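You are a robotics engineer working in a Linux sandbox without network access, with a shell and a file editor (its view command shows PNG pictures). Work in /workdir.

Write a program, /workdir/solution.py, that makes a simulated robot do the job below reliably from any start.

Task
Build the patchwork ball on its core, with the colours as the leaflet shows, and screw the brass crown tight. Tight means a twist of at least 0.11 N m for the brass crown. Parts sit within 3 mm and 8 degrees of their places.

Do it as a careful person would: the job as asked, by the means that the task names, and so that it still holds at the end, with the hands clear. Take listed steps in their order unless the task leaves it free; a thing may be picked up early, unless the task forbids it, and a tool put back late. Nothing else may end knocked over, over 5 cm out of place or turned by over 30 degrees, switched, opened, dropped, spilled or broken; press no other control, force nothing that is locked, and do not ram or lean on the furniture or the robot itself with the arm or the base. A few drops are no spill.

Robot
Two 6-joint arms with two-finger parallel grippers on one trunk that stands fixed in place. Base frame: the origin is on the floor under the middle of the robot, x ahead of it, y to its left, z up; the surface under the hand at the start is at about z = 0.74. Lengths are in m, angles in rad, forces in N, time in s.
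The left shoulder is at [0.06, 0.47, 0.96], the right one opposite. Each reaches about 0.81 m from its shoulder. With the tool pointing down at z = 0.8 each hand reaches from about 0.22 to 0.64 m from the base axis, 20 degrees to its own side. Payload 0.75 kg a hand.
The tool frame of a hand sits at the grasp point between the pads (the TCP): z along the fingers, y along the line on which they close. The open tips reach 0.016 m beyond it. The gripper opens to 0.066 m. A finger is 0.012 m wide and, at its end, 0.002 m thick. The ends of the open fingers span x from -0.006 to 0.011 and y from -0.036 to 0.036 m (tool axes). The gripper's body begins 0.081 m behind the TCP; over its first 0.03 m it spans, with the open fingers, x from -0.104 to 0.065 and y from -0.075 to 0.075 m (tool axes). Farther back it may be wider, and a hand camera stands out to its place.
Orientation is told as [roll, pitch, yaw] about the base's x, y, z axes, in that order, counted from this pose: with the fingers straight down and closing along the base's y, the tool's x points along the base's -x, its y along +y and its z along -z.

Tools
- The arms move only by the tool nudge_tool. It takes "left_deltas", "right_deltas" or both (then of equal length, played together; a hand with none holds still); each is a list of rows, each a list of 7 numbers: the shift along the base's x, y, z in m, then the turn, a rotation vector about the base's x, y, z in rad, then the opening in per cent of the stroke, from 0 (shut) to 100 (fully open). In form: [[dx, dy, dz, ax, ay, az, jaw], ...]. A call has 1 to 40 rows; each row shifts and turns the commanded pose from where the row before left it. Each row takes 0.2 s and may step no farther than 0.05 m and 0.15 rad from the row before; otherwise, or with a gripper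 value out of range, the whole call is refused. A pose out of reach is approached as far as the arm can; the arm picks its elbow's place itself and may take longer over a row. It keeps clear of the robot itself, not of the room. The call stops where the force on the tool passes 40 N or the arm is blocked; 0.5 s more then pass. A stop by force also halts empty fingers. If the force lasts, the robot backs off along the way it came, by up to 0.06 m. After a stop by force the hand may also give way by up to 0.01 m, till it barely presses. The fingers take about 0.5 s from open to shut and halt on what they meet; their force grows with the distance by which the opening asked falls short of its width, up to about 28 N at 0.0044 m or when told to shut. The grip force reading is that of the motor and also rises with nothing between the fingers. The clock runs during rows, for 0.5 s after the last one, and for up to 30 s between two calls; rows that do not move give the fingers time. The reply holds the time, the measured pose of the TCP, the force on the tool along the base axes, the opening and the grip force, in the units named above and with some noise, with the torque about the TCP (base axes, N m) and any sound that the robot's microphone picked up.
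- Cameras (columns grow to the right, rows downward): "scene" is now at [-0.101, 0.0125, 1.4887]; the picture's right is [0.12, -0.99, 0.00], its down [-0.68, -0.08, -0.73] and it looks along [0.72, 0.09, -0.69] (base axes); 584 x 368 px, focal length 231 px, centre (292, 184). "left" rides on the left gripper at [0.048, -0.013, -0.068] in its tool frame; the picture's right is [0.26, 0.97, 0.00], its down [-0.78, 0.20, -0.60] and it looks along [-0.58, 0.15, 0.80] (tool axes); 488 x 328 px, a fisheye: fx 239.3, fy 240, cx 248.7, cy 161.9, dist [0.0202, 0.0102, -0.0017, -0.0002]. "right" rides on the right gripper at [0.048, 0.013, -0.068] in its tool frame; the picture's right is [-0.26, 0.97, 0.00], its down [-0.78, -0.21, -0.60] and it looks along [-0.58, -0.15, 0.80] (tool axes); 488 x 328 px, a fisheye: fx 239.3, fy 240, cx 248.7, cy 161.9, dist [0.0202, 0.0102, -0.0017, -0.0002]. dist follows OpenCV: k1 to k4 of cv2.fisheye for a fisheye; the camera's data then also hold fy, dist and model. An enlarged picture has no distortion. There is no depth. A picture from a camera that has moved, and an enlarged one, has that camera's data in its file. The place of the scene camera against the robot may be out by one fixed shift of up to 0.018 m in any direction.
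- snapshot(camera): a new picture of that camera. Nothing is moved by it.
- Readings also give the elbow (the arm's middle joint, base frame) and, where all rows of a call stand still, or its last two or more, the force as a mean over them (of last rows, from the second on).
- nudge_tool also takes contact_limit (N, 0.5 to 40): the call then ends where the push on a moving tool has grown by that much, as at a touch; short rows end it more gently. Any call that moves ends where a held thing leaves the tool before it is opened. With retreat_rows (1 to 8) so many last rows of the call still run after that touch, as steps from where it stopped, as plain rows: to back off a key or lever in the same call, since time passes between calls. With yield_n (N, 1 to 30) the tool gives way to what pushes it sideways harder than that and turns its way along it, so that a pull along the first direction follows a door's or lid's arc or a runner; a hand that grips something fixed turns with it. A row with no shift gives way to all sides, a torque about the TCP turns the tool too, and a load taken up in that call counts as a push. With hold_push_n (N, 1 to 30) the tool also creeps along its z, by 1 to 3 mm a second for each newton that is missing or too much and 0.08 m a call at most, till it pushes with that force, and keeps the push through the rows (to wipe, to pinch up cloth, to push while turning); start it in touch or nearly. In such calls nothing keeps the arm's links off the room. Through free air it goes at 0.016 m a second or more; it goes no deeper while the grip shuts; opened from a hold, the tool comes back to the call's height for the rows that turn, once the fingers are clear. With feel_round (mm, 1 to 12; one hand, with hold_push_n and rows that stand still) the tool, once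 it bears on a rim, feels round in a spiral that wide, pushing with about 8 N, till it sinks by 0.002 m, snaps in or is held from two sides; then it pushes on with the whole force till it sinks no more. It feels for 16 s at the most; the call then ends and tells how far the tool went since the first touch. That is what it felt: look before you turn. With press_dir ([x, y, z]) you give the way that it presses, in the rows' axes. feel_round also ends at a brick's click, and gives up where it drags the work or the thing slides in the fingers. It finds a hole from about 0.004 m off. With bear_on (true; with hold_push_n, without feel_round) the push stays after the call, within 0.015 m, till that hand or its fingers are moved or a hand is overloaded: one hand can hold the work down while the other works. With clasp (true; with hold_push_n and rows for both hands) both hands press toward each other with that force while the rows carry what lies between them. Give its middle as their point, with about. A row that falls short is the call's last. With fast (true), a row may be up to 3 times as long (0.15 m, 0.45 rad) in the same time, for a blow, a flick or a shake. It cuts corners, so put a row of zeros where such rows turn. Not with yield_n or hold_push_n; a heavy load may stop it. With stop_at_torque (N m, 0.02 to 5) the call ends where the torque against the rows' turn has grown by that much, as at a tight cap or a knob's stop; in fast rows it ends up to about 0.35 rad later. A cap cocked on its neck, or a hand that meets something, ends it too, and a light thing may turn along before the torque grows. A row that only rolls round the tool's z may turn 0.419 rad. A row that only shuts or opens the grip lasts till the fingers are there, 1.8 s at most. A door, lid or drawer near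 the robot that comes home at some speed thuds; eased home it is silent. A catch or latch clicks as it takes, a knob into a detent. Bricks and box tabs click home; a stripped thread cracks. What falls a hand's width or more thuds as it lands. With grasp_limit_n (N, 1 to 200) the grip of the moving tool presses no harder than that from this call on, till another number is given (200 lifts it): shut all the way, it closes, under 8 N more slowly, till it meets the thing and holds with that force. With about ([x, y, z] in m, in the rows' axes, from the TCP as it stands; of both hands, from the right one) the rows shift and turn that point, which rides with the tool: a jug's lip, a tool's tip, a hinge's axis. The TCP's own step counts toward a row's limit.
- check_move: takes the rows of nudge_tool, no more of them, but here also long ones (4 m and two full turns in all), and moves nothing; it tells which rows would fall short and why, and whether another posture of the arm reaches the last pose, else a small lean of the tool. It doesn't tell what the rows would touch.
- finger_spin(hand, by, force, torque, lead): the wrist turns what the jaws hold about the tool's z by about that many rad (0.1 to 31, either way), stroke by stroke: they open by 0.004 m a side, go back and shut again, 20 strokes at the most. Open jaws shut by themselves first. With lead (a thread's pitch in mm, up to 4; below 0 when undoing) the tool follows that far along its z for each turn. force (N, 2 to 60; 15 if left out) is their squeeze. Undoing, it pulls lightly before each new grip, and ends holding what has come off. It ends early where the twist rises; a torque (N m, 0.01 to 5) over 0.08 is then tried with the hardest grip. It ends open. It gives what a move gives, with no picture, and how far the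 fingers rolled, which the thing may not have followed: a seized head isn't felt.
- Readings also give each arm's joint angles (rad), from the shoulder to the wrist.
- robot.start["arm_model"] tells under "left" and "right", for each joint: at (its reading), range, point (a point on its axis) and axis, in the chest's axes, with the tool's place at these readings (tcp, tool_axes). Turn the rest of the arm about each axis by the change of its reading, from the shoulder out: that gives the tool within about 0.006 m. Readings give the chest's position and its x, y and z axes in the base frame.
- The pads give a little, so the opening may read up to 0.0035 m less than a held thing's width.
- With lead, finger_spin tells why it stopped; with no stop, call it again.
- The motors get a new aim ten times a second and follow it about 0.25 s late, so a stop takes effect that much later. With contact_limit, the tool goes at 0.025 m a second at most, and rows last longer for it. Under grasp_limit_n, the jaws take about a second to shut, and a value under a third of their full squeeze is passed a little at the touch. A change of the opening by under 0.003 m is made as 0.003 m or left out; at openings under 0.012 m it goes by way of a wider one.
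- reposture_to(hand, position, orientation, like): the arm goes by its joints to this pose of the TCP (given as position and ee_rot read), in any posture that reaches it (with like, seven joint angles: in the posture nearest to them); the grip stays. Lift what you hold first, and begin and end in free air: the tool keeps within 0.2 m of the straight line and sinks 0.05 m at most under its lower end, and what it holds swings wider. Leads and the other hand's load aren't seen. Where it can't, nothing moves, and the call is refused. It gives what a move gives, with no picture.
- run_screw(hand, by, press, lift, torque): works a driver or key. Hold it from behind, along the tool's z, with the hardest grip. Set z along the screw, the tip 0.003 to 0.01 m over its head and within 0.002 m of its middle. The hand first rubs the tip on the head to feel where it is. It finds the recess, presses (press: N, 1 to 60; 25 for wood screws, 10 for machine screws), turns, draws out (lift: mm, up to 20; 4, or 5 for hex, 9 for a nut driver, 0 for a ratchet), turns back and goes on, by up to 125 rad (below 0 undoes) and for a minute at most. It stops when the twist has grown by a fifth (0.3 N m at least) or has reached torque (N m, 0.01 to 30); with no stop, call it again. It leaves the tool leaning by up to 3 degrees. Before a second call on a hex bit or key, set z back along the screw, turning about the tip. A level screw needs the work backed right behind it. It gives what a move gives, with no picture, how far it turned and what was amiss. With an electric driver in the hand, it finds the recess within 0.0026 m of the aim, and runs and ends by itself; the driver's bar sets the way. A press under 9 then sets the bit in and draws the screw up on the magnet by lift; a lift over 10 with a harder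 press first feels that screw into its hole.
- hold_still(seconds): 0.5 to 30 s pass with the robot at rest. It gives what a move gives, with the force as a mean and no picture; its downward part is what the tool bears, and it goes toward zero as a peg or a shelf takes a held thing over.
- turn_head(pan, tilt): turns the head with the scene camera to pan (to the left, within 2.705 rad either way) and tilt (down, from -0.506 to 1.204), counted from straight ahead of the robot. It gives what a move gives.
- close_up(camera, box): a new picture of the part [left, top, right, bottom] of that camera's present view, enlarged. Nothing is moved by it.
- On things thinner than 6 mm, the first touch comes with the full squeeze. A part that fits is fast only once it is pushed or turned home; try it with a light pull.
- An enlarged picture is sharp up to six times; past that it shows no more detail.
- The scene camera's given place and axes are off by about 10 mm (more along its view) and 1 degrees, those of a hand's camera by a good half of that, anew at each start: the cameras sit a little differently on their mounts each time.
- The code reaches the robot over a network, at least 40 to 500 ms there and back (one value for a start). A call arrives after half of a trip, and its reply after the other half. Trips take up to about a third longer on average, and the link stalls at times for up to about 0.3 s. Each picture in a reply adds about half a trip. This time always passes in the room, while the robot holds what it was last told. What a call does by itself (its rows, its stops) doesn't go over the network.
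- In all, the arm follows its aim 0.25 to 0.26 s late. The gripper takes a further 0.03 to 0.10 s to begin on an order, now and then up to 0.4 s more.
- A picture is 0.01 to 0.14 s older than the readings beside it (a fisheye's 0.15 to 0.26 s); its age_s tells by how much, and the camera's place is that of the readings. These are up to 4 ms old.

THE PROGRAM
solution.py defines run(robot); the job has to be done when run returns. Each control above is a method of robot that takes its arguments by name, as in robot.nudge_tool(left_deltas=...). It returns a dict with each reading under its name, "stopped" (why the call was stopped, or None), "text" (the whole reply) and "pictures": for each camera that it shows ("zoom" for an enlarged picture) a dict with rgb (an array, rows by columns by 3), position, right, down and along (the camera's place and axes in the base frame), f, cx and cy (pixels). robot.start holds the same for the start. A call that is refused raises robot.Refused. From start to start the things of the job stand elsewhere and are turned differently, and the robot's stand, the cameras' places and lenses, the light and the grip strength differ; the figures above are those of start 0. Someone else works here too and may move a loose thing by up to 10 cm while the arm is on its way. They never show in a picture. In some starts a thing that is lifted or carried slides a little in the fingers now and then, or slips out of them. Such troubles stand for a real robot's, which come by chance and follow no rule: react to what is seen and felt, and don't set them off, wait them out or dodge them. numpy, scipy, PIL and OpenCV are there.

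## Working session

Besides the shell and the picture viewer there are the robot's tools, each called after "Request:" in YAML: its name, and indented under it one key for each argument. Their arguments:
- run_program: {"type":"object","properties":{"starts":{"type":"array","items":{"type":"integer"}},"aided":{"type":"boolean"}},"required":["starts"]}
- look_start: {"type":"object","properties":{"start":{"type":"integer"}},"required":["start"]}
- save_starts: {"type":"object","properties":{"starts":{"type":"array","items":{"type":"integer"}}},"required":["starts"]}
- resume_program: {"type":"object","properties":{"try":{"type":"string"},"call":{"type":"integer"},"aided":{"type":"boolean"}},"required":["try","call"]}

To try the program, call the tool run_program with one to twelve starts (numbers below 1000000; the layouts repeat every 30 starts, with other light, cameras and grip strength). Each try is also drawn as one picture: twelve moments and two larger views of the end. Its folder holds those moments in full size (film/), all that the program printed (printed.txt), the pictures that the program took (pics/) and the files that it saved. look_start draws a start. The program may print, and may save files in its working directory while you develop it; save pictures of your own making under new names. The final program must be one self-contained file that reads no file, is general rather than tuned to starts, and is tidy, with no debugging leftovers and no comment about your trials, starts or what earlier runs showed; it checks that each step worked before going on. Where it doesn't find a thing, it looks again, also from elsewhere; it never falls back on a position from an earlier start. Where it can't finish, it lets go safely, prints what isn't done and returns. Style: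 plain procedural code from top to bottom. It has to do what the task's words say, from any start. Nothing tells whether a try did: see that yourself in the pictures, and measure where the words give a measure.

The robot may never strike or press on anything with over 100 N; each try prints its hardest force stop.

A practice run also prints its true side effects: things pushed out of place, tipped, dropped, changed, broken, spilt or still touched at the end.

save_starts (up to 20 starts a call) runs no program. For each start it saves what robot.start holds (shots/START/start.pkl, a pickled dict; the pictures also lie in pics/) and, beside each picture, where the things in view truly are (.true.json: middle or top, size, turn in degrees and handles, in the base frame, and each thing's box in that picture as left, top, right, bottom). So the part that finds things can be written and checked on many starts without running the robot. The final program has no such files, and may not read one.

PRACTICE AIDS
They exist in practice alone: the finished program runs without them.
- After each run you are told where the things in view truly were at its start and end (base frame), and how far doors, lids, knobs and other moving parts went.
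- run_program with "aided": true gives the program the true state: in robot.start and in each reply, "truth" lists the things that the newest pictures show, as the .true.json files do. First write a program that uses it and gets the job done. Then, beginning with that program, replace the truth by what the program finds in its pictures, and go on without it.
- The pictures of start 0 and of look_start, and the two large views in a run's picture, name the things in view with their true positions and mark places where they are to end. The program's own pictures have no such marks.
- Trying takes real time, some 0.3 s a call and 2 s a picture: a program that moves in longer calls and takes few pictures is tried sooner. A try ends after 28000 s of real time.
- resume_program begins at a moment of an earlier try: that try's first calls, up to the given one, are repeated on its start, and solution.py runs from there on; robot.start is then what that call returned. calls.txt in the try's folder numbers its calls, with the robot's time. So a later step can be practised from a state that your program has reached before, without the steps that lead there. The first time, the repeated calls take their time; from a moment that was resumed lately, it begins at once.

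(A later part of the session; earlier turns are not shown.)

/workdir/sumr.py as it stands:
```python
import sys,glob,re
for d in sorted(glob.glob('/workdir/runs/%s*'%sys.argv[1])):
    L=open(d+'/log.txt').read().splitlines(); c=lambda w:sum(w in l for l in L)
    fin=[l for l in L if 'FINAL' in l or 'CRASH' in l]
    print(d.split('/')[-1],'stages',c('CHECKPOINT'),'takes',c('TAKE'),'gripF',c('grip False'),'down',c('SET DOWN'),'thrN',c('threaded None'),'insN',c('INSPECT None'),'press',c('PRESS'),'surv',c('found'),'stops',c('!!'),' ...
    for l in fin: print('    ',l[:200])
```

Request:
run_program:
  starts: [60,61,65,67,69,71,73,77,79,83,84,87]
  aided: true

```text
start 60: the program ran to its end; ended at 1365 s after 623 calls; force stops 0; side effects: none; picture: runs/059_start60/film.png
truly, at the start (base frame, m): ball core stand middle [0.546, -0.087, 0.81], turned 14.0 degrees; red ball segment middle [0.427, 0.257, 0.773], turned 175.0 degrees; blue ball segment middle [0.509, 0.169, 0.773], turned 175.0 degrees; cream ball segment middle [0.434, 0.336, 0.773], turned 175.0 degrees; red ball segment middle [0.524, 0.328, 0.773], turned 175.0 degrees; blue ball segment middle [0.516, 0.248, 0.773], turned 175.0 degrees; cream ball segment middle [0.419, 0.177, 0.773], turned 175.0 degrees; blue ball segment middle [0.425, 0.038, 0.761], turned 168.0 degrees; cream ball segment middle [0.529, -0.417, 0.761], turned 131.0 degrees; red ball segment middle [0.331, -0.238, 0.761], turned -31.0 degrees; blue ball segment middle [0.671, -0.129, 0.761], turned -141.0 degrees; cream ball segment middle [0.533, -0.253, 0.761], turned 88.0 degrees; red ball segment middle [0.425, -0.118, 0.761], turned 101.0 degrees; gold braid ring middle [0.675,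 -0.264, 0.768], turned -90.0 degrees; brass crown middle [0.668, 0.083, 0.756], turned -57.0 degrees; segment peg board middle [0.485, 0.251, 0.757], turned -95.0 degrees
truly, at the end (base frame, m): ball core stand middle [0.289, 0.0, 0.81], turned -7.0 degrees; red ball segment middle [0.322, -0.004, 0.797], turned -7.0 degrees; blue ball segment middle [0.268, -0.026, 0.797], turned -130.0 degrees; cream ball segment middle [0.276, 0.031, 0.797], turned 112.0 degrees; red ball segment middle [0.256, 0.005, 0.797], turned 171.0 degrees; blue ball segment middle [0.309, 0.027, 0.797], turned 52.0 degrees; cream ball segment middle [0.301, -0.03, 0.797], turned -68.0 degrees; blue ball segment middle [0.322, -0.004, 0.849], turned -8.0 degrees; cream ball segment middle [0.309, 0.027, 0.849], turned 50.0 degrees; red ball segment middle [0.301, -0.03, 0.849], turned -68.0 degrees; blue ball segment middle [0.256, 0.005, 0.849], turned 171.0 degrees; cream ball segment middle [0.268, -0.025, 0.849], turned -129.0 degrees; red ball segment middle [0.276, 0.031, 0.849], turned 113.0 degrees; gold braid ring middle [0.288, 0.001, 0.823], turned -31.0 degrees; brass crown middle [0.289, 0.0, 0.886], turned 46.0 degrees
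The ball is built and its crown is tight.

start 61: the program ran to its end; ended at 1347 s after 677 calls; force stops 0; side effects: none; picture: runs/059_start61/film.png
truly, at the start (base frame, m): ball core stand middle [0.723, 0.317, 0.81], turned 128.0 degrees; red ball segment middle [0.435, 0.249, 0.773], turned -154.0 degrees; blue ball segment middle [0.551, 0.217, 0.773], turned -154.0 degrees; cream ball segment middle [0.4, 0.321, 0.773], turned -154.0 degrees; red ball segment middle [0.48, 0.361, 0.773], turned -154.0 degrees; blue ball segment middle [0.516, 0.289, 0.773], turned -154.0 degrees; cream ball segment middle [0.471, 0.177, 0.773], turned -154.0 degrees; blue ball segment middle [0.558, -0.366, 0.761], turned -59.0 degrees; cream ball segment middle [0.703, -0.323, 0.761], turned -155.0 degrees; red ball segment middle [0.336, -0.275, 0.761], turned -69.0 degrees; blue ball segment middle [0.551, -0.083, 0.761], turned 131.0 degrees; cream ball segment middle [0.439, -0.267, 0.761], turned 27.0 degrees; red ball segment middle [0.382, -0.114, 0.761], turned 78.0 degrees; gold braid ring middle [0.57, -0.215, 0.768], turned -91.0 degrees; brass crown middle [0.386, 0.001, 0.756], turned 131.0 degrees; ring rest middle [0.57, -0.215, 0.752], turned -91.0 degrees
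truly, at the end (base frame, m): ball core stand middle [0.288, -0.001, 0.81], turned 18.0 degrees; red ball segment middle [0.281, -0.033, 0.797], turned -103.0 degrees; blue ball segment middle [0.312, -0.023, 0.797], turned -42.0 degrees; cream ball segment middle [0.256, -0.011, 0.797], turned -162.0 degrees; red ball segment middle [0.294, 0.032, 0.797], turned 79.0 degrees; blue ball segment middle [0.263, 0.021, 0.797], turned 139.0 degrees; cream ball segment middle [0.319, 0.009, 0.797], turned 18.0 degrees; blue ball segment middle [0.28, -0.033, 0.849], turned -103.0 degrees; cream ball segment middle [0.264, 0.021, 0.849], turned 138.0 degrees; red ball segment middle [0.319, 0.009, 0.849], turned 19.0 degrees; blue ball segment middle [0.295, 0.031, 0.849], turned 77.0 degrees; cream ball segment middle [0.312, -0.024, 0.849], turned -42.0 degrees; red ball segment middle [0.257, -0.011, 0.849], turned -162.0 degrees; gold braid ring middle [0.287, -0.002, 0.823], turned 81.0 degrees; brass crown middle [0.288, -0.001, 0.886], turned -40.0 degrees
The ball is built and its crown is tight.

start 65: the program ran to its end; ended at 1237 s after 592 calls; force stops 0; side effects: none; picture: runs/059_start65/film.png
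truly, at the start (base frame, m): ball core stand middle [0.439, -0.042, 0.81], turned 95.0 degrees; red ball segment middle [0.551, 0.219, 0.773], turned 172.0 degrees; blue ball segment middle [0.628, 0.127, 0.773], turned 172.0 degrees; cream ball segment middle [0.562, 0.298, 0.773], turned 172.0 degrees; red ball segment middle [0.651, 0.285, 0.773], turned 172.0 degrees; blue ball segment middle [0.64, 0.206, 0.773], turned 172.0 degrees; cream ball segment middle [0.539, 0.14, 0.773], turned 172.0 degrees; blue ball segment middle [0.669, -0.229, 0.761], turned -74.0 degrees; cream ball segment middle [0.618, -0.488, 0.761], turned 1.0 degrees; red ball segment middle [0.536, -0.159, 0.761], turned 159.0 degrees; blue ball segment middle [0.629, -0.092, 0.761], turned -18.0 degrees; cream ball segment middle [0.238, -0.323, 0.761], turned 171.0 degrees; red ball segment middle [0.408, -0.233, 0.761], turned -87.0 degrees; gold braid ring middle [0.556, -0.328, 0.768], turned -101.0 degrees; brass crown middle [0.641, 0.023, 0.756], turned 146.0 degrees; cream lantern panel middle [0.53, 0.835, 0.815], turned 0.0 degrees
truly, at the end (base frame, m): ball core stand middle [0.284, 0.001, 0.81], turned 79.0 degrees; blue ball segment middle [0.277, -0.031, 0.797], turned -99.0 degrees; cream ball segment middle [0.309, -0.02, 0.797], turned -40.0 degrees; blue ball segment middle [0.252, -0.009, 0.849], turned -161.0 degrees; cream ball segment middle [0.277, -0.03, 0.849], turned -102.0 degrees; red ball segment middle [0.308, -0.02, 0.849], turned -41.0 degrees; blue ball segment middle [0.315, 0.012, 0.849], turned 19.0 degrees; cream ball segment middle [0.291, 0.034, 0.849], turned 78.0 degrees; red ball segment middle [0.259, 0.024, 0.849], turned 138.0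 degrees; gold braid ring middle [0.283, 0.001, 0.823], turned -46.0 degrees; brass crown middle [0.284, 0.001, 0.886], turned 130.0 degrees
The ball is built and its crown is tight.

start 67: the program ran to its end; ended at 1027 s after 484 calls; force stops 0; side effects: none; picture: runs/059_start67/film.png
truly, at the start (base frame, m): ball core stand middle [0.527, -0.014, 0.81], turned -54.0 degrees; red ball segment middle [0.392, 0.245, 0.773], turned 164.0 degrees; blue ball segment middle [0.456, 0.143, 0.773], turned 164.0 degrees; cream ball segment middle [0.414, 0.321, 0.773], turned 164.0 degrees; red ball segment middle [0.501, 0.296, 0.773], turned 164.0 degrees; blue ball segment middle [0.479, 0.22, 0.773], turned 164.0 degrees; cream ball segment middle [0.37, 0.168, 0.773], turned 164.0 degrees; blue ball segment middle [0.479, -0.291, 0.761], turned -76.0 degrees; cream ball segment middle [0.44, -0.404, 0.761], turned 48.0 degrees; red ball segment middle [0.329, -0.047, 0.761], turned 18.0 degrees; blue ball segment middle [0.571, -0.271, 0.761], turned 77.0 degrees; cream ball segment middle [0.596, -0.156, 0.761], turned 21.0 degrees; red ball segment middle [0.624, -0.426, 0.761], turned 104.0 degrees; gold braid ring middle [0.722, -0.265, 0.768], turned -101.0 degrees; brass crown middle [0.667, 0.222, 0.756], turned 42.0 degrees; segment peg board middle [0.449, 0.228, 0.757], turned -106.0 degrees
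truly, at the end (base frame, m): ball core stand middle [0.292, 0.002, 0.81], turned -55.0 degrees; red ball segment middle [0.305, 0.032, 0.797], turned 65.0 degrees; blue ball segment middle [0.311, -0.025, 0.797], turned -54.0 degrees; cream ball segment middle [0.259, -0.002, 0.797], turned -174.0 degrees; red ball segment middle [0.278, -0.029, 0.797], turned -114.0 degrees; blue ball segment middle [0.273, 0.029, 0.797], turned 126.0 degrees; cream ball segment middle [0.325, 0.005, 0.797], turned 6.0 degrees; blue ball segment middle [0.278, -0.029, 0.849], turned -117.0 degrees; cream ball segment middle [0.273, 0.029, 0.849], turned 125.0 degrees; red ball segment middle [0.259, -0.001, 0.849], turned -175.0 degrees; blue ball segment middle [0.306, 0.032, 0.849], turned 65.0 degrees; cream ball segment middle [0.311, -0.025, 0.849], turned -54.0 degrees; red ball segment middle [0.516, -0.172, 0.762], turned 122.0 degrees; gold braid ring middle [0.293, 0.002, 0.823], turned 143.0 degrees; brass crown middle [0.667, 0.222, 0.756], turned 42.0 degrees
Stopped: the red part can't be found. Not yet fitted: crown, red.

start 69: the program ran to its end; ended at 1394 s after 661 calls; force stops 0; side effects: none; picture: runs/059_start69/film.png
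truly, at the start (base frame, m): ball core stand middle [0.631, 0.086, 0.81], turned 57.0 degrees; red ball segment middle [0.485, 0.307, 0.773], turned 179.0 degrees; blue ball segment middle [0.573, 0.225, 0.773], turned 179.0 degrees; cream ball segment middle [0.487, 0.387, 0.773], turned 179.0 degrees; red ball segment middle [0.577, 0.385, 0.773], turned 179.0 degrees; blue ball segment middle [0.575, 0.305, 0.773], turned 179.0 degrees; cream ball segment middle [0.483, 0.227, 0.773], turned 179.0 degrees; blue ball segment middle [0.349, -0.151, 0.761], turned -25.0 degrees; cream ball segment middle [0.687, -0.239, 0.761], turned -1.0 degrees; red ball segment middle [0.53, -0.152, 0.761], turned -74.0 degrees; blue ball segment middle [0.396, -0.006, 0.761], turned -27.0 degrees; cream ball segment middle [0.493, -0.052, 0.761], turned 126.0 degrees; red ball segment middle [0.379, -0.295, 0.761], turned -170.0 degrees; gold braid ring middle [0.665, -0.1, 0.768], turned -90.0 degrees; brass crown middle [0.461, 0.106, 0.756], turned 88.0 degrees; segment peg board middle [0.544, 0.305, 0.757], turned -91.0 degrees
truly, at the end (base frame, m): ball core stand middle [0.271, 0.006, 0.81], turned 40.0 degrees; red ball segment middle [0.297, 0.027, 0.797], turned 37.0 degrees; blue ball segment middle [0.277, -0.026, 0.797], turned -81.0 degrees; cream ball segment middle [0.302, -0.005, 0.797], turned -22.0 degrees; red ball segment middle [0.246, -0.015, 0.797], turned -140.0 degrees; blue ball segment middle [0.267, 0.039, 0.797], turned 98.0 degrees; cream ball segment middle [0.24, 0.018, 0.797], turned 160.0 degrees; blue ball segment middle [0.245, -0.013, 0.849], turned -144.0 degrees; cream ball segment middle [0.276, -0.026, 0.849], turned -84.0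 degrees; red ball segment middle [0.241, 0.019, 0.849], turned 157.0 degrees; blue ball segment middle [0.297, 0.028, 0.849], turned 38.0 degrees; cream ball segment middle [0.266, 0.039, 0.849], turned 99.0 degrees; red ball segment middle [0.302, -0.005, 0.849], turned -21.0 degrees; gold braid ring middle [0.271, 0.007, 0.823], turned -20.0 degrees; brass crown middle [0.271, 0.006, 0.886], turned 101.0 degrees; yellow fabric tile middle [0.42, -0.816, 0.752], turned -3.0 degrees
The ball is built and its crown is tight.

start 71: the program ran to its end; ended at 1394 s after 644 calls; force stops 0; side effects: none; picture: runs/059_start71/film.png
truly, at the start (base frame, m): ball core stand middle [0.653, -0.155, 0.81], turned 105.0 degrees; red ball segment middle [0.375, 0.172, 0.773], turned 166.0 degrees; blue ball segment middle [0.443, 0.073, 0.773], turned 166.0 degrees; cream ball segment middle [0.394, 0.25, 0.773], turned 166.0 degrees; red ball segment middle [0.481, 0.228, 0.773], turned 166.0 degrees; blue ball segment middle [0.462, 0.151, 0.773], turned 166.0 degrees; cream ball segment middle [0.356, 0.094, 0.773], turned 166.0 degrees; blue ball segment middle [0.43, -0.545, 0.761], turned 145.0 degrees; cream ball segment middle [0.612, -0.504, 0.761], turned 126.0 degrees; red ball segment middle [0.471, -0.221, 0.761], turned -28.0 degrees; blue ball segment middle [0.371, -0.311, 0.761], turned 47.0 degrees; cream ball segment middle [0.339, -0.078, 0.761], turned 153.0 degrees; red ball segment middle [0.28, -0.324, 0.761], turned 25.0 degrees; gold braid ring middle [0.667, -0.321, 0.768], turned -91.0 degrees; brass crown middle [0.608, 0.041, 0.756], turned 21.0 degrees; segment peg board middle [0.432, 0.158, 0.757], turned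 -104.0 degrees
truly, at the end (base frame, m): ball core stand middle [0.274, 0.005, 0.81], turned 93.0 degrees; red ball segment middle [0.244, 0.02, 0.797], turned 152.0 degrees; blue ball segment middle [0.301, 0.023, 0.797], turned 33.0 degrees; cream ball segment middle [0.272, 0.038, 0.797], turned 93.0 degrees; red ball segment middle [0.303, -0.011, 0.797], turned -32.0 degrees; blue ball segment middle [0.246, -0.013, 0.797], turned -150.0 degrees; cream ball segment middle [0.274, -0.028, 0.797], turned -91.0 degrees; blue ball segment middle [0.245, 0.021, 0.849], turned 151.0 degrees; cream ball segment middle [0.301, 0.022, 0.849], turned 31.0 degrees; red ball segment middle [0.273, 0.038, 0.849], turned 92.0 degrees; blue ball segment middle [0.303, -0.01, 0.849], turned -29.0 degrees; cream ball segment middle [0.245, -0.012, 0.849], turned -151.0 degrees; red ball segment middle [0.274, -0.028, 0.849], turned -91.0 degrees; gold braid ring middle [0.274, 0.005, 0.823], turned 49.0 degrees; brass crown middle [0.274, 0.005, 0.886], turned -55.0 degrees
The ball is built and its crown is tight.

start 73: the program ran to its end; ended at 1344 s after 579 calls; force stops 0; side effects: none; picture: runs/059_start73/film.png
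truly, at the start (base frame, m): ball core stand middle [0.44, -0.035, 0.81], turned 140.0 degrees; red ball segment middle [0.422, 0.186, 0.773], turned -163.0 degrees; blue ball segment middle [0.532, 0.136, 0.773], turned -163.0 degrees; cream ball segment middle [0.399, 0.263, 0.773], turned -163.0 degrees; red ball segment middle [0.485, 0.289, 0.773], turned -163.0 degrees; blue ball segment middle [0.508, 0.213, 0.773], turned -163.0 degrees; cream ball segment middle [0.446, 0.11, 0.773], turned -163.0 degrees; blue ball segment middle [0.427, -0.484, 0.761], turned 98.0 degrees; cream ball segment middle [0.447, -0.174, 0.761], turned 81.0 degrees; red ball segment middle [0.383, -0.342, 0.761], turned 74.0 degrees; blue ball segment middle [0.594, -0.208, 0.761], turned 143.0 degrees; cream ball segment middle [0.602, -0.086, 0.761], turned 86.0 degrees; red ball segment middle [0.632, -0.502, 0.761], turned -72.0 degrees; gold braid ring middle [0.726, -0.254, 0.768], turned -76.0 degrees; brass crown middle [0.649, 0.332, 0.756], turned -73.0 degrees; segment peg board middle [0.479, 0.204, 0.757], turned -73.0 degrees
truly, at the end (base frame, m): ball core stand middle [0.295, -0.006, 0.81], turned 114.0 degrees; red ball segment middle [0.262, -0.003, 0.797], turned 174.0 degrees; blue ball segment middle [0.315, 0.021, 0.797], turned 54.0 degrees; cream ball segment middle [0.308, -0.036, 0.797], turned -66.0 degrees; red ball segment middle [0.328, -0.01, 0.797], turned -5.0 degrees; blue ball segment middle [0.276, -0.033, 0.797], turned -126.0 degrees; cream ball segment middle [0.281, 0.024, 0.797], turned 114.0 degrees; blue ball segment middle [0.328, -0.009, 0.849], turned -6.0 degrees; cream ball segment middle [0.315, 0.021, 0.849], turned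 55.0 degrees; red ball segment middle [0.282, 0.025, 0.849], turned 114.0 degrees; blue ball segment middle [0.262, -0.002, 0.849], turned 174.0 degrees; cream ball segment middle [0.276, -0.033, 0.849], turned -126.0 degrees; red ball segment middle [0.309, -0.036, 0.849], turned -64.0 degrees; gold braid ring middle [0.295, -0.006, 0.823], turned -43.0 degrees; brass crown middle [0.295, -0.006, 0.886], turned -144.0 degrees
The ball is built and its crown is tight.

start 77: the program ran to its end; ended at 1287 s after 597 calls; force stops 0; side effects: none; picture: runs/059_start77/film.png
truly, at the start (base frame, m): ball core stand middle [0.472, -0.031, 0.81], turned -2.0 degrees; red ball segment middle [0.529, 0.264, 0.773], turned 171.0 degrees; blue ball segment middle [0.605, 0.17, 0.773], turned 171.0 degrees; cream ball segment middle [0.542, 0.343, 0.773], turned 171.0 degrees; red ball segment middle [0.631, 0.328, 0.773], turned 171.0 degrees; blue ball segment middle [0.618, 0.249, 0.773], turned 171.0 degrees; cream ball segment middle [0.516, 0.185, 0.773], turned 171.0 degrees; blue ball segment middle [0.396, -0.146, 0.761], turned 86.0 degrees; cream ball segment middle [0.419, -0.242, 0.761], turned -15.0 degrees; red ball segment middle [0.324, 0.04, 0.761], turned -72.0 degrees; blue ball segment middle [0.625, 0.012, 0.761], turned 140.0 degrees; cream ball segment middle [0.641, -0.104, 0.761], turned -162.0 degrees; red ball segment middle [0.535, -0.374, 0.761], turned 16.0 degrees; gold braid ring middle [0.67, -0.219, 0.768], turned -103.0 degrees; brass crown middle [0.373, 0.201, 0.756], turned -20.0 degrees; cream lantern panel middle [0.53, 0.935, 0.815], turned 0.0 degrees
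truly, at the end (base frame, m): ball core stand middle [0.279, 0.008, 0.81], turned -26.0 degrees; red ball segment middle [0.251, -0.01, 0.797], turned -147.0 degrees; blue ball segment middle [0.276, 0.041, 0.797], turned 94.0 degrees; cream ball segment middle [0.249, 0.022, 0.797], turned 154.0 degrees; blue ball segment middle [0.281, -0.025, 0.797], turned -87.0 degrees; cream ball segment middle [0.308, -0.007, 0.797], turned -26.0 degrees; blue ball segment middle [0.306, 0.026, 0.849], turned 33.0 degrees; cream ball segment middle [0.277, 0.041, 0.849], turned 93.0 degrees; red ball segment middle [0.249, 0.022, 0.849], turned 155.0 degrees; blue ball segment middle [0.251, -0.01, 0.849], turned -146.0 degrees; cream ball segment middle [0.28, -0.025, 0.849], turned -87.0 degrees; red ball segment middle [0.308, -0.007, 0.849], turned -27.0 degrees; gold braid ring middle [0.278, 0.008, 0.823], turned -98.0 degrees; brass crown middle [0.279, 0.008, 0.886], turned -23.0 degrees
The ball is built and its crown is tight.

start 79: the program ran to its end; ended at 1094 s after 521 calls; force stops 0; side effects: none; picture: runs/059_start79/film.png
truly, at the start (base frame, m): ball core stand middle [0.579, 0.048, 0.81], turned -174.0 degrees; red ball segment middle [0.35, 0.292, 0.773], turned -172.0 degrees; blue ball segment middle [0.45, 0.225, 0.773], turned -172.0 degrees; cream ball segment middle [0.34, 0.372, 0.773], turned -172.0 degrees; red ball segment middle [0.429, 0.384, 0.773], turned -172.0 degrees; blue ball segment middle [0.439, 0.304, 0.773], turned -172.0 degrees; cream ball segment middle [0.361, 0.213, 0.773], turned -172.0 degrees; blue ball segment middle [0.481, -0.115, 0.761], turned -20.0 degrees; cream ball segment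 middle [0.31, -0.185, 0.761], turned 135.0 degrees; red ball segment middle [0.432, 0.01, 0.761], turned 99.0 degrees; blue ball segment middle [0.691, 0.102, 0.761], turned 163.0 degrees; cream ball segment middle [0.49, -0.197, 0.761], turned 94.0 degrees; red ball segment middle [0.518, -0.316, 0.761], turned -82.0 degrees; gold braid ring middle [0.648, -0.103, 0.768], turned -83.0 degrees; brass crown middle [0.665, 0.468, 0.756], turned 49.0 degrees; segment peg board middle [0.409, 0.3, 0.757], turned -82.0 degrees
truly, at the end (base frame, m): ball core stand middle [0.296, -0.005, 0.81], turned -175.0 degrees; red ball segment middle [0.263, -0.008, 0.797], turned -173.0 degrees; blue ball segment middle [0.31, 0.025, 0.797], turned 65.0 degrees; cream ball segment middle [0.277, 0.022, 0.797], turned 127.0 degrees; red ball segment middle [0.329, -0.002, 0.797], turned 5.0 degrees; blue ball segment middle [0.283, -0.035, 0.797], turned -115.0 degrees; cream ball segment middle [0.315, -0.032, 0.797], turned -55.0 degrees; blue ball segment middle [0.329, -0.002, 0.849], turned 5.0 degrees; cream ball segment middle [0.282, -0.034, 0.849], turned -116.0 degrees; red ball segment middle [0.232, 0.036, 0.761], turned 88.0 degrees; blue ball segment middle [0.263, -0.008, 0.849], turned -176.0 degrees; cream ball segment middle [0.311, 0.025, 0.849], turned 65.0 degrees; red ball segment middle [0.277, 0.022, 0.849], turned 124.0 degrees; gold braid ring middle [0.297, -0.005, 0.823], turned -110.0 degrees; brass crown middle [0.665, 0.468, 0.756], turned 49.0 degrees; segment peg board middle [0.404, 0.305, 0.757], turned -83.0 degrees
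Stopped: the red part can't be found. Not yet fitted: crown, red.

start 83: the program ran to its end; ended at 1082 s after 538 calls; force stops 0; side effects: none; picture: runs/059_start83/film.png
truly, at the start (base frame, m): ball core stand middle [0.513, 0.076, 0.81], turned -26.0 degrees; red ball segment middle [0.494, 0.32, 0.773], turned 175.0 degrees; blue ball segment middle [0.577, 0.232, 0.773], turned 175.0 degrees; cream ball segment middle [0.502, 0.4, 0.773], turned 175.0 degrees; red ball segment middle [0.591, 0.392, 0.773], turned 175.0 degrees; blue ball segment middle [0.584, 0.312, 0.773], turned 175.0 degrees; cream ball segment middle [0.487, 0.241, 0.773], turned 175.0 degrees; blue ball segment middle [0.47, -0.404, 0.761], turned -28.0 degrees; cream ball segment middle [0.692, -0.107, 0.761], turned 101.0 degrees; red ball segment middle [0.463, -0.19, 0.761], turned -32.0 degrees; blue ball segment middle [0.364, 0.043, 0.761], turned -154.0 degrees; cream ball segment middle [0.68, 0.109, 0.761], turned 9.0 degrees; red ball segment middle [0.597, -0.277, 0.761], turned 178.0 degrees; gold braid ring middle [0.573, -0.086, 0.768], turned -92.0 degrees; brass crown middle [0.709, 0.254, 0.756], turned -163.0 degrees; ring rest middle [0.573, -0.086, 0.752], turned -92.0 degrees
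truly, at the end (base frame, m): ball core stand middle [0.284, -0.004, 0.81], turned -23.0 degrees; red ball segment middle [0.258, -0.024, 0.797], turned -141.0 degrees; blue ball segment middle [0.288, -0.037, 0.797], turned -82.0 degrees; cream ball segment middle [0.315, -0.017, 0.797], turned -24.0 degrees; red ball segment middle [0.311, 0.016, 0.797], turned 35.0 degrees; blue ball segment middle [0.28, 0.029, 0.797], turned 97.0 degrees; cream ball segment middle [0.253, 0.009, 0.797], turned 157.0 degrees; blue ball segment middle [0.257, -0.023, 0.849], turned -144.0 degrees; cream ball segment middle [0.28, 0.029, 0.849], turned 97.0 degrees; red ball segment middle [0.463, -0.19, 0.761], turned -32.0 degrees; blue ball segment middle [0.311, 0.016, 0.849], turned 36.0 degrees; cream ball segment middle [0.288, -0.037, 0.849], turned -82.0 degrees; red ball segment middle [0.597, -0.277, 0.761], turned 178.0 degrees; gold braid ring middle [0.284, -0.005, 0.823], turned -20.0 degrees; brass crown middle [0.709, 0.254, 0.756], turned -163.0 degrees
Stopped: the cream part can't be found. Not yet fitted: crown, red, red, cream.

start 84: the program ran to its end; ended at 1412 s after 618 calls; force stops 0; side effects: none; picture: runs/059_start84/film.png
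truly, at the start (base frame, m): ball core stand middle [0.546, -0.017, 0.81], turned 67.0 degrees; red ball segment middle [0.431, 0.205, 0.773], turned 176.0 degrees; blue ball segment middle [0.514, 0.118, 0.773], turned 176.0 degrees; cream ball segment middle [0.437, 0.284, 0.773], turned 176.0 degrees; red ball segment middle [0.527, 0.278, 0.773], turned 176.0 degrees; blue ball segment middle [0.52, 0.198, 0.773], turned 176.0 degrees; cream ball segment middle [0.425, 0.125, 0.773], turned 176.0 degrees; blue ball segment middle [0.373, -0.049, 0.761], turned -81.0 degrees; cream ball segment middle [0.697, -0.145, 0.761], turned 96.0 degrees; red ball segment middle [0.517, -0.169, 0.761], turned -15.0 degrees; blue ball segment middle [0.778, -0.411, 0.761], turned 164.0 degrees; cream ball segment middle [0.669, -0.401, 0.761], turned -86.0 degrees; red ball segment middle [0.337, -0.298, 0.761], turned 144.0 degrees; gold braid ring middle [0.64, -0.256, 0.768], turned -82.0 degrees; brass crown middle [0.645, 0.159, 0.756], turned 105.0 degrees; segment peg board middle [0.49, 0.2, 0.757], turned -94.0 degrees
truly, at the end (base frame, m): ball core stand middle [0.296, -0.007, 0.81], turned 47.0 degrees; red ball segment middle [0.264, 0.0, 0.797], turned 167.0 degrees; blue ball segment middle [0.273, -0.032, 0.797], turned -133.0 degrees; cream ball segment middle [0.286, 0.024, 0.797], turned 107.0 degrees; red ball segment middle [0.328, -0.015, 0.797], turned -13.0 degrees; blue ball segment middle [0.318, 0.017, 0.797], turned 48.0 degrees; cream ball segment middle [0.306, -0.039, 0.797], turned -72.0 degrees; blue ball segment middle [0.328, -0.015, 0.849], turned -12.0 degrees; cream ball segment middle [0.274, -0.032, 0.849], turned -131.0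 degrees; red ball segment middle [0.287, 0.024, 0.849], turned 106.0 degrees; blue ball segment middle [0.264, 0.0, 0.849], turned 168.0 degrees; cream ball segment middle [0.319, 0.017, 0.849], turned 47.0 degrees; red ball segment middle [0.306, -0.039, 0.849], turned -71.0 degrees; gold braid ring middle [0.296, -0.008, 0.823], turned 126.0 degrees; brass crown middle [0.296, -0.007, 0.886], turned -157.0 degrees
The ball is built and its crown is tight.

start 87: the program ran to its end; ended at 761 s after 383 calls; force stops 0; side effects: none; picture: runs/059_start87/film.png
truly, at the start (base frame, m): ball core stand middle [0.647, 0.152, 0.81], turned 172.0 degrees; red ball segment middle [0.395, 0.245, 0.773], turned -179.0 degrees; blue ball segment middle [0.486, 0.166, 0.773], turned -179.0 degrees; cream ball segment middle [0.394, 0.325, 0.773], turned -179.0 degrees; red ball segment middle [0.484, 0.326, 0.773], turned -179.0 degrees; blue ball segment middle [0.485, 0.246, 0.773], turned -179.0 degrees; cream ball segment middle [0.396, 0.165, 0.773], turned -179.0 degrees; blue ball segment middle [0.693, -0.201, 0.761], turned 34.0 degrees; cream ball segment middle [0.653, 0.041, 0.761], turned -79.0 degrees; red ball segment middle [0.556, -0.006, 0.761], turned -123.0 degrees; blue ball segment middle [0.425, -0.085, 0.761], turned -61.0 degrees; cream ball segment middle [0.498, 0.076, 0.761], turned 2.0 degrees; red ball segment middle [0.501, -0.272, 0.761], turned 74.0 degrees; gold braid ring middle [0.568, -0.153, 0.768], turned -70.0 degrees; brass crown middle [0.631, 0.361, 0.756], turned -125.0 degrees; segment peg board middle [0.454, 0.246, 0.757], turned -89.0 degrees
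truly, at the end (base frame, m): ball core stand middle [0.291, 0.004, 0.81], turned 178.0 degrees; red ball segment middle [0.273, -0.024, 0.797], turned -123.0 degrees; blue ball segment middle [0.306, -0.026, 0.797], turned -62.0 degrees; cream ball segment middle [0.324, 0.002, 0.797], turned -3.0 degrees; red ball segment middle [0.308, 0.032, 0.797], turned 57.0 degrees; blue ball segment middle [0.275, 0.033, 0.797], turned 118.0 degrees; cream ball segment middle [0.258, 0.005, 0.797], turned 177.0 degrees; blue ball segment middle [0.693, -0.201, 0.761], turned 34.0 degrees; cream ball segment middle [0.461, 0.461, 0.761], turned -178.0 degrees; red ball segment middle [0.346, -0.183, 0.761], turned -179.0 degrees; blue ball segment middle [0.425, -0.085, 0.761], turned -61.0 degrees; cream ball segment middle [0.278, 0.202, 0.761], turned -150.0 degrees; red ball segment middle [0.501, -0.272, 0.761], turned 74.0 degrees; gold braid ring middle [0.293, 0.003, 0.862], turned -129.0 degrees; brass crown middle [0.631, 0.361, 0.756], turned -125.0 degrees; yellow fabric tile middle [0.42, -0.816, 0.752], turned -3.0 degrees
Stopped: the ring part can't be found. Not yet fitted: ring, crown, red, blue, cream, red, blue, cream.
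```

```bash
cd /workdir; python3 sumr.py 059 | cut -c1-200; for s in 67; do echo "--- $s"; tail -48 runs/059_start$s/log.txt | cut -c1-200; done
```

```text
059_start60 stages 14 takes 19 gripF 0 down 3 thrN 0 insN 0 press 0 surv 5 stops 1 moved 3 The ball is built and its crown is tight.
      623 1365  FINAL r+0 b-1 c-1 r-2 b-3 c-1 b-1 c-3 r+0 b-2 c-2 r-1 ([0.0, 0.0, 130.0], 46.0, 0, 'core', [0.289, 0.0], -7.0) cpu 79
059_start61 stages 14 takes 23 gripF 0 down 1 thrN 0 insN 0 press 0 surv 8 stops 1 moved 9 The ball is built and its crown is tight.
      677 1347  FINAL c+0 r+1 b+1 c+0 r-1 b+0 r+1 b-1 c+0 r+0 b-1 c+0 ([0.0, 0.0, 130.0], -40.0, 0, 'core', [0.288, -0.001], 18.0) cpu 79
059_start65 stages 14 takes 19 gripF 0 down 4 thrN 0 insN 0 press 0 surv 5 stops 1 moved 1 The ball is built and its crown is tight.
      592 1237  FINAL b-1 c+1 r-1 b+2 c+1 r+0 c-1 r-1 b+0 c-1 r+0 b+0 ([0.0, 0.0, 130.0], 130.0, 0, 'core', [0.284, 0.001], 79.0) cpu 71
059_start67 stages 13 takes 20 gripF 3 down 2 thrN 1 insN 0 press 0 surv 18 stops 1 moved 2 Stopped: the red part can't be found. Not yet fitted: crown, red.
      484 1024  CRASH le "solution.py", line 1721, in fit_part olution.py", line 1668, in bring_to_seat le "solution.py", line 1166, in find_any Stopped: the red part can't be found. Not yet fitted: c
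      484 1024  FINAL r(off)z22 b+1 c+1 r+0 b+1 c+1 r+1 c+1 b+0 c+0 r+0 b-2 ([375.0, 220.0, -0.0], 42.0, 0, 'core', [0.292, 0.002], -55.0) cpu 89
059_start69 stages 14 takes 21 gripF 0 down 3 thrN 2 insN 0 press 0 surv 9 stops 2 moved 5 The ball is built and its crown is tight.
      661 1394  FINAL r-3 b-2 c+0 r+0 b-1 c-2 b-2 c-1 r-3 b-4 c-4 r-1 ([0.0, 0.0, 130.0], 101.0, 0, 'core', [0.271, 0.006], 40.0) cpu 83
059_start71 stages 14 takes 20 gripF 0 down 3 thrN 0 insN 0 press 1 surv 5 stops 1 moved 4 The ball is built and its crown is tight.
      644 1394  FINAL c+0 r-1 b-3 c-4 r-5 b+0 r-1 b-2 c-4 r-4 b-2 c-2 ([0.0, 0.0, 130.0], -55.0, 0, 'core', [0.274, 0.005], 93.0) cpu 84
059_start73 stages 14 takes 20 gripF 1 down 4 thrN 1 insN 1 press 0 surv 5 stops 1 moved 2 The ball is built and its crown is tight.
      579 1344  FINAL c+0 r+0 b+0 c+0 r+1 b+0 r+0 b+0 c+0 r+2 b+0 c+1 ([0.0, 0.0, 130.0], -144.0, 0, 'core', [0.295, -0.006], 114.0) cpu 84
059_start77 stages 14 takes 20 gripF 0 down 3 thrN 1 insN 0 press 0 surv 6 stops 2 moved 3 The ball is built and its crown is tight.
      597 1286  FINAL c+0 r-2 b+0 c+0 r-1 b-1 r-1 b-1 c-1 r+1 b+0 c-1 ([0.0, 0.0, 130.0], -23.0, 0, 'core', [0.279, 0.008], -26.0) cpu 80
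059_start79 stages 13 takes 17 gripF 1 down 2 thrN 0 insN 0 press 0 surv 20 stops 0 moved 7 Stopped: the red part can't be found. Not yet fitted: crown, red.
      521 1092  CRASH le "solution.py", line 1721, in fit_part olution.py", line 1668, in bring_to_seat le "solution.py", line 1166, in find_any Stopped: the red part can't be found. Not yet fitted: c
      521 1092  FINAL r(off)z21 r+2 b+0 c+0 r+0 b+0 c+2 b-1 c-1 b+0 c+0 r-1 ([369.0, 473.0, -0.0], 49.0, 0, 'core', [0.296, -0.005], -175.0) cpu 143
059_start83 stages 11 takes 17 gripF 1 down 3 thrN 0 insN 4 press 7 surv 17 stops 2 moved 2 Stopped: the cream part can't be found. Not yet fitted: crown, red, red, cream.
      538 1081  CRASH le "solution.py", line 1721, in fit_part olution.py", line 1668, in bring_to_seat le "solution.py", line 1166, in find_any Stopped: the cream part can't be found. Not yet fitted:
      538 1081  FINAL r(off)z21 r(off)z21 c-1 r-2 b+0 c+0 r+2 b+1 b-1 c+0 b-1 c+1 ([425.0, 258.0, -0.0], -163.0, 0, 'core', [0.284, -0.004], -23.0) cpu 96
059_start84 stages 14 takes 21 gripF 0 down 5 thrN 0 insN 0 press 0 surv 5 stops 1 moved 2 The ball is built and its crown is tight.
      618 1412  FINAL b+1 c+0 r+0 b+0 c+1 r+0 c+0 r-1 b+1 c+2 r+2 b+1 ([0.0, 0.0, 130.0], -157.0, 0, 'core', [0.296, -0.007], 47.0) cpu 77
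059_start87 stages 7 takes 13 gripF 0 down 3 thrN 0 insN 4 press 0 surv 16 stops 0 moved 3 Stopped: the ring part can't be found. Not yet fitted: ring, crown, red, blue, cream, red, blue, cream.
      383  759  CRASH le "solution.py", line 1721, in fit_part olution.py", line 1668, in bring_to_seat le "solution.py", line 1166, in find_any Stopped: the ring part can't be found. Not yet fitted: 
      383  759  FINAL b(off)z21 r(off)z21 r(off)z21 b(off)z21 c(off)z21 c(off)z21 c-1 r-1 b+0 c-1 r-1 b+0 ([340.0, 357.0, -0.0], -125.0, 0, 'core', [0.291, 0.004], 178.0) cpu 53
--- 67
 411  898   ^^ yaws +1 +1 +0 +1 +1 +1 +0 +0 +3 -2 core [0.294, 0.001] -57.0 0 fit_part bring_to_seat thread_on stir_down stir
 413  905   ^^ yaws +1 +1 +0 +0 +1 +1 +0 +0 +3 -5 core [0.294, 0.001] -57.0 0 fit_part bring_to_seat thread_on stir_down stir
 414  908   ^^ yaws +2 +2 +0 +1 +2 +2 +1 +1 +2 -1 core [0.292, 0.002] -55.0 0 fit_part bring_to_seat thread_on stir_down stir
 414  912   stirred 2.3,-1.5|15(3) 2.2,-0.8|13(8) 1.3,0.3|12(9) -1.7,1.4|10(7) -3.5,-0.7|1(0)
 415  912   #102 look_in_hand n1 0.41 [ 1.5  0.6 -0.3] [ 5.7  1.  -5. ] err [ 0.8 -5.2  3.5] lean 3
 415  912   #103 look_in_hand n44 0.57 [0.7 1.4 2.8] [-13.3  10.7   2.5] err [-0.4 -4.   1.9] lean 3
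 417  918   stirred -0.9,-0.5|3(-1) -0.9,-0.3|1(2)
 417  918  threaded (120, 31)
 420  921  #104 INSPECT [-1.6  0.3  4.9 -0.1  0.1  2.6] | TRUE red b r 33 az 0 z 109 yaw 0 tilt 0
 420  921  CHECKPOINT 13
 420  921  ===== fit_part red
 420  921  TAKE red right at [ 619.5 -435.5  757.2] lean 1 cost 0.8 q [ 0.1  0.9  1.  -0.   1.2 -1.2]
 422  926   #105 look_at n3 0.63 [-1.3  2.6  0.8] [ 0.5  0.4 -1.3] err [-5.8 -7.   1. ] lean 1
 424  930   settle [-0.1 -1.2 -0.4] 0 [-0.1 -1.2 -0.4] 0.3
 426  933  grip True w 40.9/41.2
 428  935  #106 look_in_hand n1 0.63 [ 0.1 -0.  -0.5] [ 1.8  0.2 -0.2] err [-6.  -7.6  1.5] lean 1
 428  935  THREAD
 429  935   !! nudge_tool [('stopped', 'stopped in row 9 (right hand): the held thing left the tool; the commanded pose is now the measured one'), ('heard', 'thud')]
 429  939  threaded None
 437  944  found [('red', [515, -174])]
 437  944  TAKE red right at [ 515.1 -174.2  756.9] lean 1 cost 0.8 q [0.6 0.9 1.  0.  1.2 1.4]
 439  953   #107 look_at n3 0.27 [ -4.  -10.3   0.3] [  1.    0.6 -10.9] err [ -4.9 -12.5  -0.7] lean 1
 439  953   any way ['0.37', '0.35', '0.38', '0.35', '0.36']
 439  953  grip False w 40.9/41.2
 439  953  MAKE WAY
 439  953   TAKE red right at [ 509.8 -177.3  756. ] lean 31 cost 1.5 q [0.5 0.7 1.7 0.7 0.3 2.7]
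 441  960    #108 look_at n3 0.25 [-12.9  12.    0.4] [-0.1 -0.5 10.8] err [-22.5   4.5  -5.1] lean 31
 441  960    any way ['0.30', '0.36', '0.31', '0.29', '0.34']
 441  960   grip False w 40.9/42.1
 449  968  found [('red', [514, -174])]
 449  968  TAKE red right at [ 514.7 -174.4  757. ] lean 1 cost 0.8 q [0.6 0.9 1.1 0.  1.2 1.4]
 451  978   #109 look_at n3 0.30 [-3.5 -8.9  0.9] [ -0.1  -0.7 -14.5] err [ -4.9 -11.2  -0.1] lean 1
 451  978   any way ['0.39', '0.35', '0.39', '0.37', '0.40']
 451  978  grip False w 40.9/41.2
 459  984  found [('red', 'MISSING')]
 461  992  found [('red', 'MISSING')]
 463  996  found [('red', 'MISSING')]
 465 1001  found [('red', 'MISSING')]
 467 1003  found [('red', 'MISSING')]
 470 1008  found [('red', 'MISSING')]
 472 1012  found [('red', 'MISSING')]
 474 1018  found [('red', 'MISSING')]
 476 1020  found [('red', 'MISSING')]
 484 1024  found [('red', 'MISSING')]
 484 1024  CRASH le "solution.py", line 1721, in fit_part olution.py", line 1668, in bring_to_seat le "solution.py", line 1166, in find_any Stopped: the red part can't be found. Not yet fitted: crown,
 484 1024  WITHDRAW None
 484 1024  FINAL r(off)z22 b+1 c+1 r+0 b+1 c+1 r+1 c+1 b+0 c+0 r+0 b-2 ([375.0, 220.0, -0.0], 42.0, 0, 'core', [0.292, 0.002], -55.0) cpu 89
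 484 1024  END
```

```bash
cd /workdir; for s in 79 83 87; do echo "--- $s"; tail -42 runs/059_start$s/log.txt | grep -v "found \[" | cut -c1-200; done
```

```text
--- 79
 433  906  ===== fit_part red
 433  906  TAKE red right at [ 516.6 -321.1  757. ] lean 1 cost 0.8 q [0.3 0.7 1.5 0.  0.9 2.3]
 435  910   #102 look_at n3 0.62 [-2.6  0.7  0.5] [-0.6  0.4  0.6] err [-4.  -4.4  0.5] lean 1
 439  917   settle [ 2.2 -1.6 -0.8] 2 [ 0.6 -0.6  1.4] 0.2
 441  919  grip True w 41.6/41.2
 443  921  #103 look_in_hand n1 0.60 [-0.2  0.3 -1.8] [0.5 0.1 1.2] err [-2.8 -4.8  0.9] lean 1
 443  921  THREAD
 445  930   #104 check_core n1 0.60 [1.1 0.2 0.4] [-0.1  0.  -0.8] err [ 1.7 -4.2  0.4] lean 1
 447  931   #105 look_in_hand n1 0.60 [ 0.1  0.1 -0. ] [ 0.3  0.1 -0.1] err [ 1.3 -4.3  1.9] lean 1
 452  946   stirred -0.1,1.3|16(3) -1.4,-0.6|10(1) -0.1,0.5|9(3) 0.9,-1.5|3(5) 0.3,-2.3|-1(0)
 453  946   #106 look_in_hand n1 0.56 [-0.  -0.1  0. ] [0.4 0.  0.1] err [ 1.4 -4.5  1.9] lean 1
 453  946  threaded (120, 32)
 456  949  #107 INSPECT [-0.1 -1.6  5.1  0.5 -1.5 -0.9] | TRUE red b r 33 az 0 z 109 yaw -1 tilt 0
 456  949  CHECKPOINT 13
 456  949  ===== fit_part red
 464  956  MAKE WAY
 466  974   #108 look_at n3 0.65 [-5.8  1.1  0. ] [ 1.8  0.4 24.7] err [ 2.5 -3.7 -0.1] lean 15
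 466  974  MAKE WAY
 474  989  MAKE WAY
 476 1007   #109 look_at n3 0.65 [-4.9  1.   0.1] [ 1.7  0.8 25.1] err [ 2.8 -3.6  0. ] lean 15
 476 1007  MAKE WAY
 486 1030  MAKE WAY
 488 1044   #110 look_at n3 0.65 [-1.3  2.8  0. ] [-0.3  0.   1.8] err [ 1.6 -3.5  0.5] lean 15
 488 1044  MAKE WAY
 521 1092  CRASH le "solution.py", line 1721, in fit_part olution.py", line 1668, in bring_to_seat le "solution.py", line 1166, in find_any Stopped: the red part can't be found. Not yet fitted: crown,
 521 1092  WITHDRAW None
 521 1092  FINAL r(off)z21 r+2 b+0 c+0 r+0 b+0 c+2 b-1 c-1 b+0 c+0 r-1 ([369.0, 473.0, -0.0], 49.0, 0, 'core', [0.296, -0.005], -175.0) cpu 143
 521 1092  END
--- 83
 455  924  #101 INSPECT None | TRUE cream r 39 az 10 z 135 yaw 8 tilt 24
 457  929  #102 INSPECT [-1.8 -0.7 38.9 -0.4  1.2  8.4] | TRUE cream r 39 az 10 z 135 yaw 8 tilt 24
 457  929  PRESS
 464  952   stirred -1.4,-2.8|49(-4) 0.4,-3.1|43(0) 1.3,-2.6|36(3) 0.3,0.3|27(4) 0.0,-0.4|19(3) 0.1,1.0|9(3) -0.5,2.1|0(1)
 468  957  #103 INSPECT None | TRUE cream r 42 az 8 z 131 yaw 0 tilt 37
 470  964  #104 INSPECT None | TRUE cream r 42 az 8 z 131 yaw 0 tilt 37
 470  964  MAKE WAY
 470  964   TAKE cream right at [694.1 -99.6 760.1] lean 50 cost 2.1 q [ 0.5  1.2  0.8  0.4  0.3 -0.5]
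 473  975    #105 look_at n3 0.61 [-0.2 -4.1  1.3] [ 0.  -0.6  2.4] err [1.9 3.2 4.4] lean 49
 476  980    settle [-1.8  1.3 -0.4] 1 [ 0.7 -0.9  1.1] 0.6
 478  982   grip True w 43.9/42.2
 480  984   #106 look_in_hand n1 0.71 [0.5 0.8 0.9] [1.  0.7 0.3] err [1.7 3.4 3.5] lean 50
 480  984   SET DOWN
 485  996    #107 look_at n3 0.65 [ 0.8 -0.3 -2.4] [0.4 0.9 0.4] err [9.  1.  3.5] lean 51
 485  996  TAKE cream right at [ 346.9 -188.   760.5] lean 1 cost 0.3 q [0.8 0.5 1.9 0.  0.7 0.2]
 487 1003   #108 look_at n3 0.66 [-4.1  3.6  0.1] [-0.9 -0.3 -0.5] err [4.8 4.7 3.6] lean 1
 489 1006   settle [ 0.5 -0.5  0.6] 0 [ 0.5 -0.5  0.6] 0.2
 491 1008  grip True w 44.5/45.6
 493 1010  #109 look_in_hand n1 0.70 [ 0.8  1.4 -0.3] [ 0.5 -0.5 -0.2] err [4.8 4.  3.3] lean 1
 493 1010  THREAD
 495 1015   #110 check_core n1 0.64 [-1.7 -1.2 -0.4] [-0. -0.  0.] err [ 3.2  5.  -0.4] lean 1
 497 1017   #111 look_in_hand n1 0.70 [-0.1 -0.   0.1] [-0.   0.4 -0.1] err [ 2.1  4.9 -0.2] lean 1
 501 1028   stirred 1.0,-0.2|13(3) -0.8,-1.4|4(3) -0.7,-0.3|3(2) -0.8,-1.5|-2(-1)
 502 1028   #112 look_in_hand n1 0.70 [-0.   0.1 -0. ] [-0.  -0.2  0.2] err [2.3 5.7 0.1] lean 0
 502 1028  threaded (60, 31)
 505 1031  #113 INSPECT [-0.9 -0.   2.5 -1.   0.3  0.2] | TRUE cream r 33 az -0 z 109 yaw 0 tilt 0
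 505 1031  CHECKPOINT 11
 505 1031  ===== fit_part cream
 538 1081  CRASH le "solution.py", line 1721, in fit_part olution.py", line 1668, in bring_to_seat le "solution.py", line 1166, in find_any Stopped: the cream part can't be found. Not yet fitted: crow
 538 1081  WITHDRAW None
 538 1081  FINAL r(off)z21 r(off)z21 c-1 r-2 b+0 c+0 r+2 b+1 b-1 c+0 b-1 c+1 ([425.0, 258.0, -0.0], -163.0, 0, 'core', [0.284, -0.004], -23.0) cpu 96
 538 1081  END
--- 87
 300  619   settle [ 0.2  0.5 -0.1] 0 [ 0.2  0.5 -0.1] 0.4
 302  621  grip True w 45.6/46.4
 304  623  #68 look_in_hand n1 0.64 [0.5 0.8 1.1] [-0.5  1.7 -0.5] err [ 0.9 -0.7  1.8] lean 16
 304  623  THREAD
 306  629   #69 check_core n1 0.67 [-0.1 -0.7  1.9] [-0.1  0.1 -0. ] err [-3.   0.1  1.9] lean 13
 308  632   #70 look_in_hand n1 0.66 [ 0.1 -0.2 -0.2] [ 1.  -0.2  0.3] err [-3.   0.6  2.8] lean 13
 311  641   stirred 0.3,-0.2|9(3) -1.1,0.9|2(-3) -1.0,0.7|-1(-1)
 312  641   #71 look_in_hand n1 0.66 [ 0.   0.1 -0.1] [-0.4  0.2 -0.1] err [-2.8  0.9  2.2] lean 13
 318  661   stirred -1.2,0.8|72(-1) -1.3,0.0|61(-0) -0.6,-0.2|49(3) -0.6,-0.1|34(4) -0.3,-0.1|19(3) -1.0,0.8|6(2) -0.5,-0.4|-1(3)
 318  661  threaded (-60, 11)
 321  664  #72 INSPECT [ 0.1  0.1  1.2 -0.1 -0.5 -1.4] | TRUE cream r 33 az -2 z 57 yaw -1 tilt 179
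 321  664  CHECKPOINT 7
 321  664  ===== fit_part ring
 321  664  TAKE ring right at [ 564.8 -156.   765.8] lean 1 cost 0.0 q [ 0.6  0.9  1.   0.   1.2 -1.5]
 324  674   #73 look_at n3 0.74 [1.2 2.  0.5] [ 0.4 -0.9 -9.3] err [-2.  -0.9 -1.7] lean 1
 327  678   settle [-0.3  0.2 -1.5] 1 [-0.3  0.5  1. ] 0.2
 329  680  grip True w 32.0/33.2
 331  683  #74 look_in_hand n1 0.75 [-0.4  0.5 -1.3] [ 0.1 -0.3 -0.1] err [-2.6 -0.7 -0.9] lean 0
 331  683  THREAD
 333  688   #75 check_core n1 0.64 [ 0.3 -1.9  1.4] [0.  0.1 0.2] err [-2.8 -1.9  1.4] lean 1
 335  690   #76 look_in_hand n1 0.74 [ 0.1  0.2 -0.2] [-0.  -0.1 -0.2] err [-1.5 -0.3  0.8] lean 0
 340  705   stirred 2.9,-1.4|12(4) 2.6,-1.4|6(4) 1.6,-1.3|5(2) 1.2,-0.2|2(1) 0.6,0.3|-0(3)
 341  705   #77 look_in_hand n1 0.75 [ 0.1 -0.  -0.3] [-0.4  0.3  0.3] err [-1.3 -0.8  1.1] lean 1
 341  705  threaded (90, 42)
 344  708  #78 INSPECT None | TRUE gold  r 2 az -25 z 122 yaw -7 tilt 21
 346  711  #79 INSPECT None | TRUE gold  r 2 az -25 z 122 yaw -7 tilt 21
 348  716  #80 INSPECT None | TRUE gold  r 2 az -25 z 122 yaw -7 tilt 21
 350  723  #81 INSPECT None | TRUE gold  r 2 az -25 z 122 yaw -7 tilt 21
 383  759  CRASH le "solution.py", line 1721, in fit_part olution.py", line 1668, in bring_to_seat le "solution.py", line 1166, in find_any Stopped: the ring part can't be found. Not yet fitted: ring,
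 383  759  WITHDRAW None
 383  759  FINAL b(off)z21 r(off)z21 r(off)z21 b(off)z21 c(off)z21 c(off)z21 c-1 r-1 b+0 c-1 r-1 b+0 ([340.0, 357.0, -0.0], -125.0, 0, 'core', [0.291, 0.004], 178.0) cpu 53
 383  759  END
```

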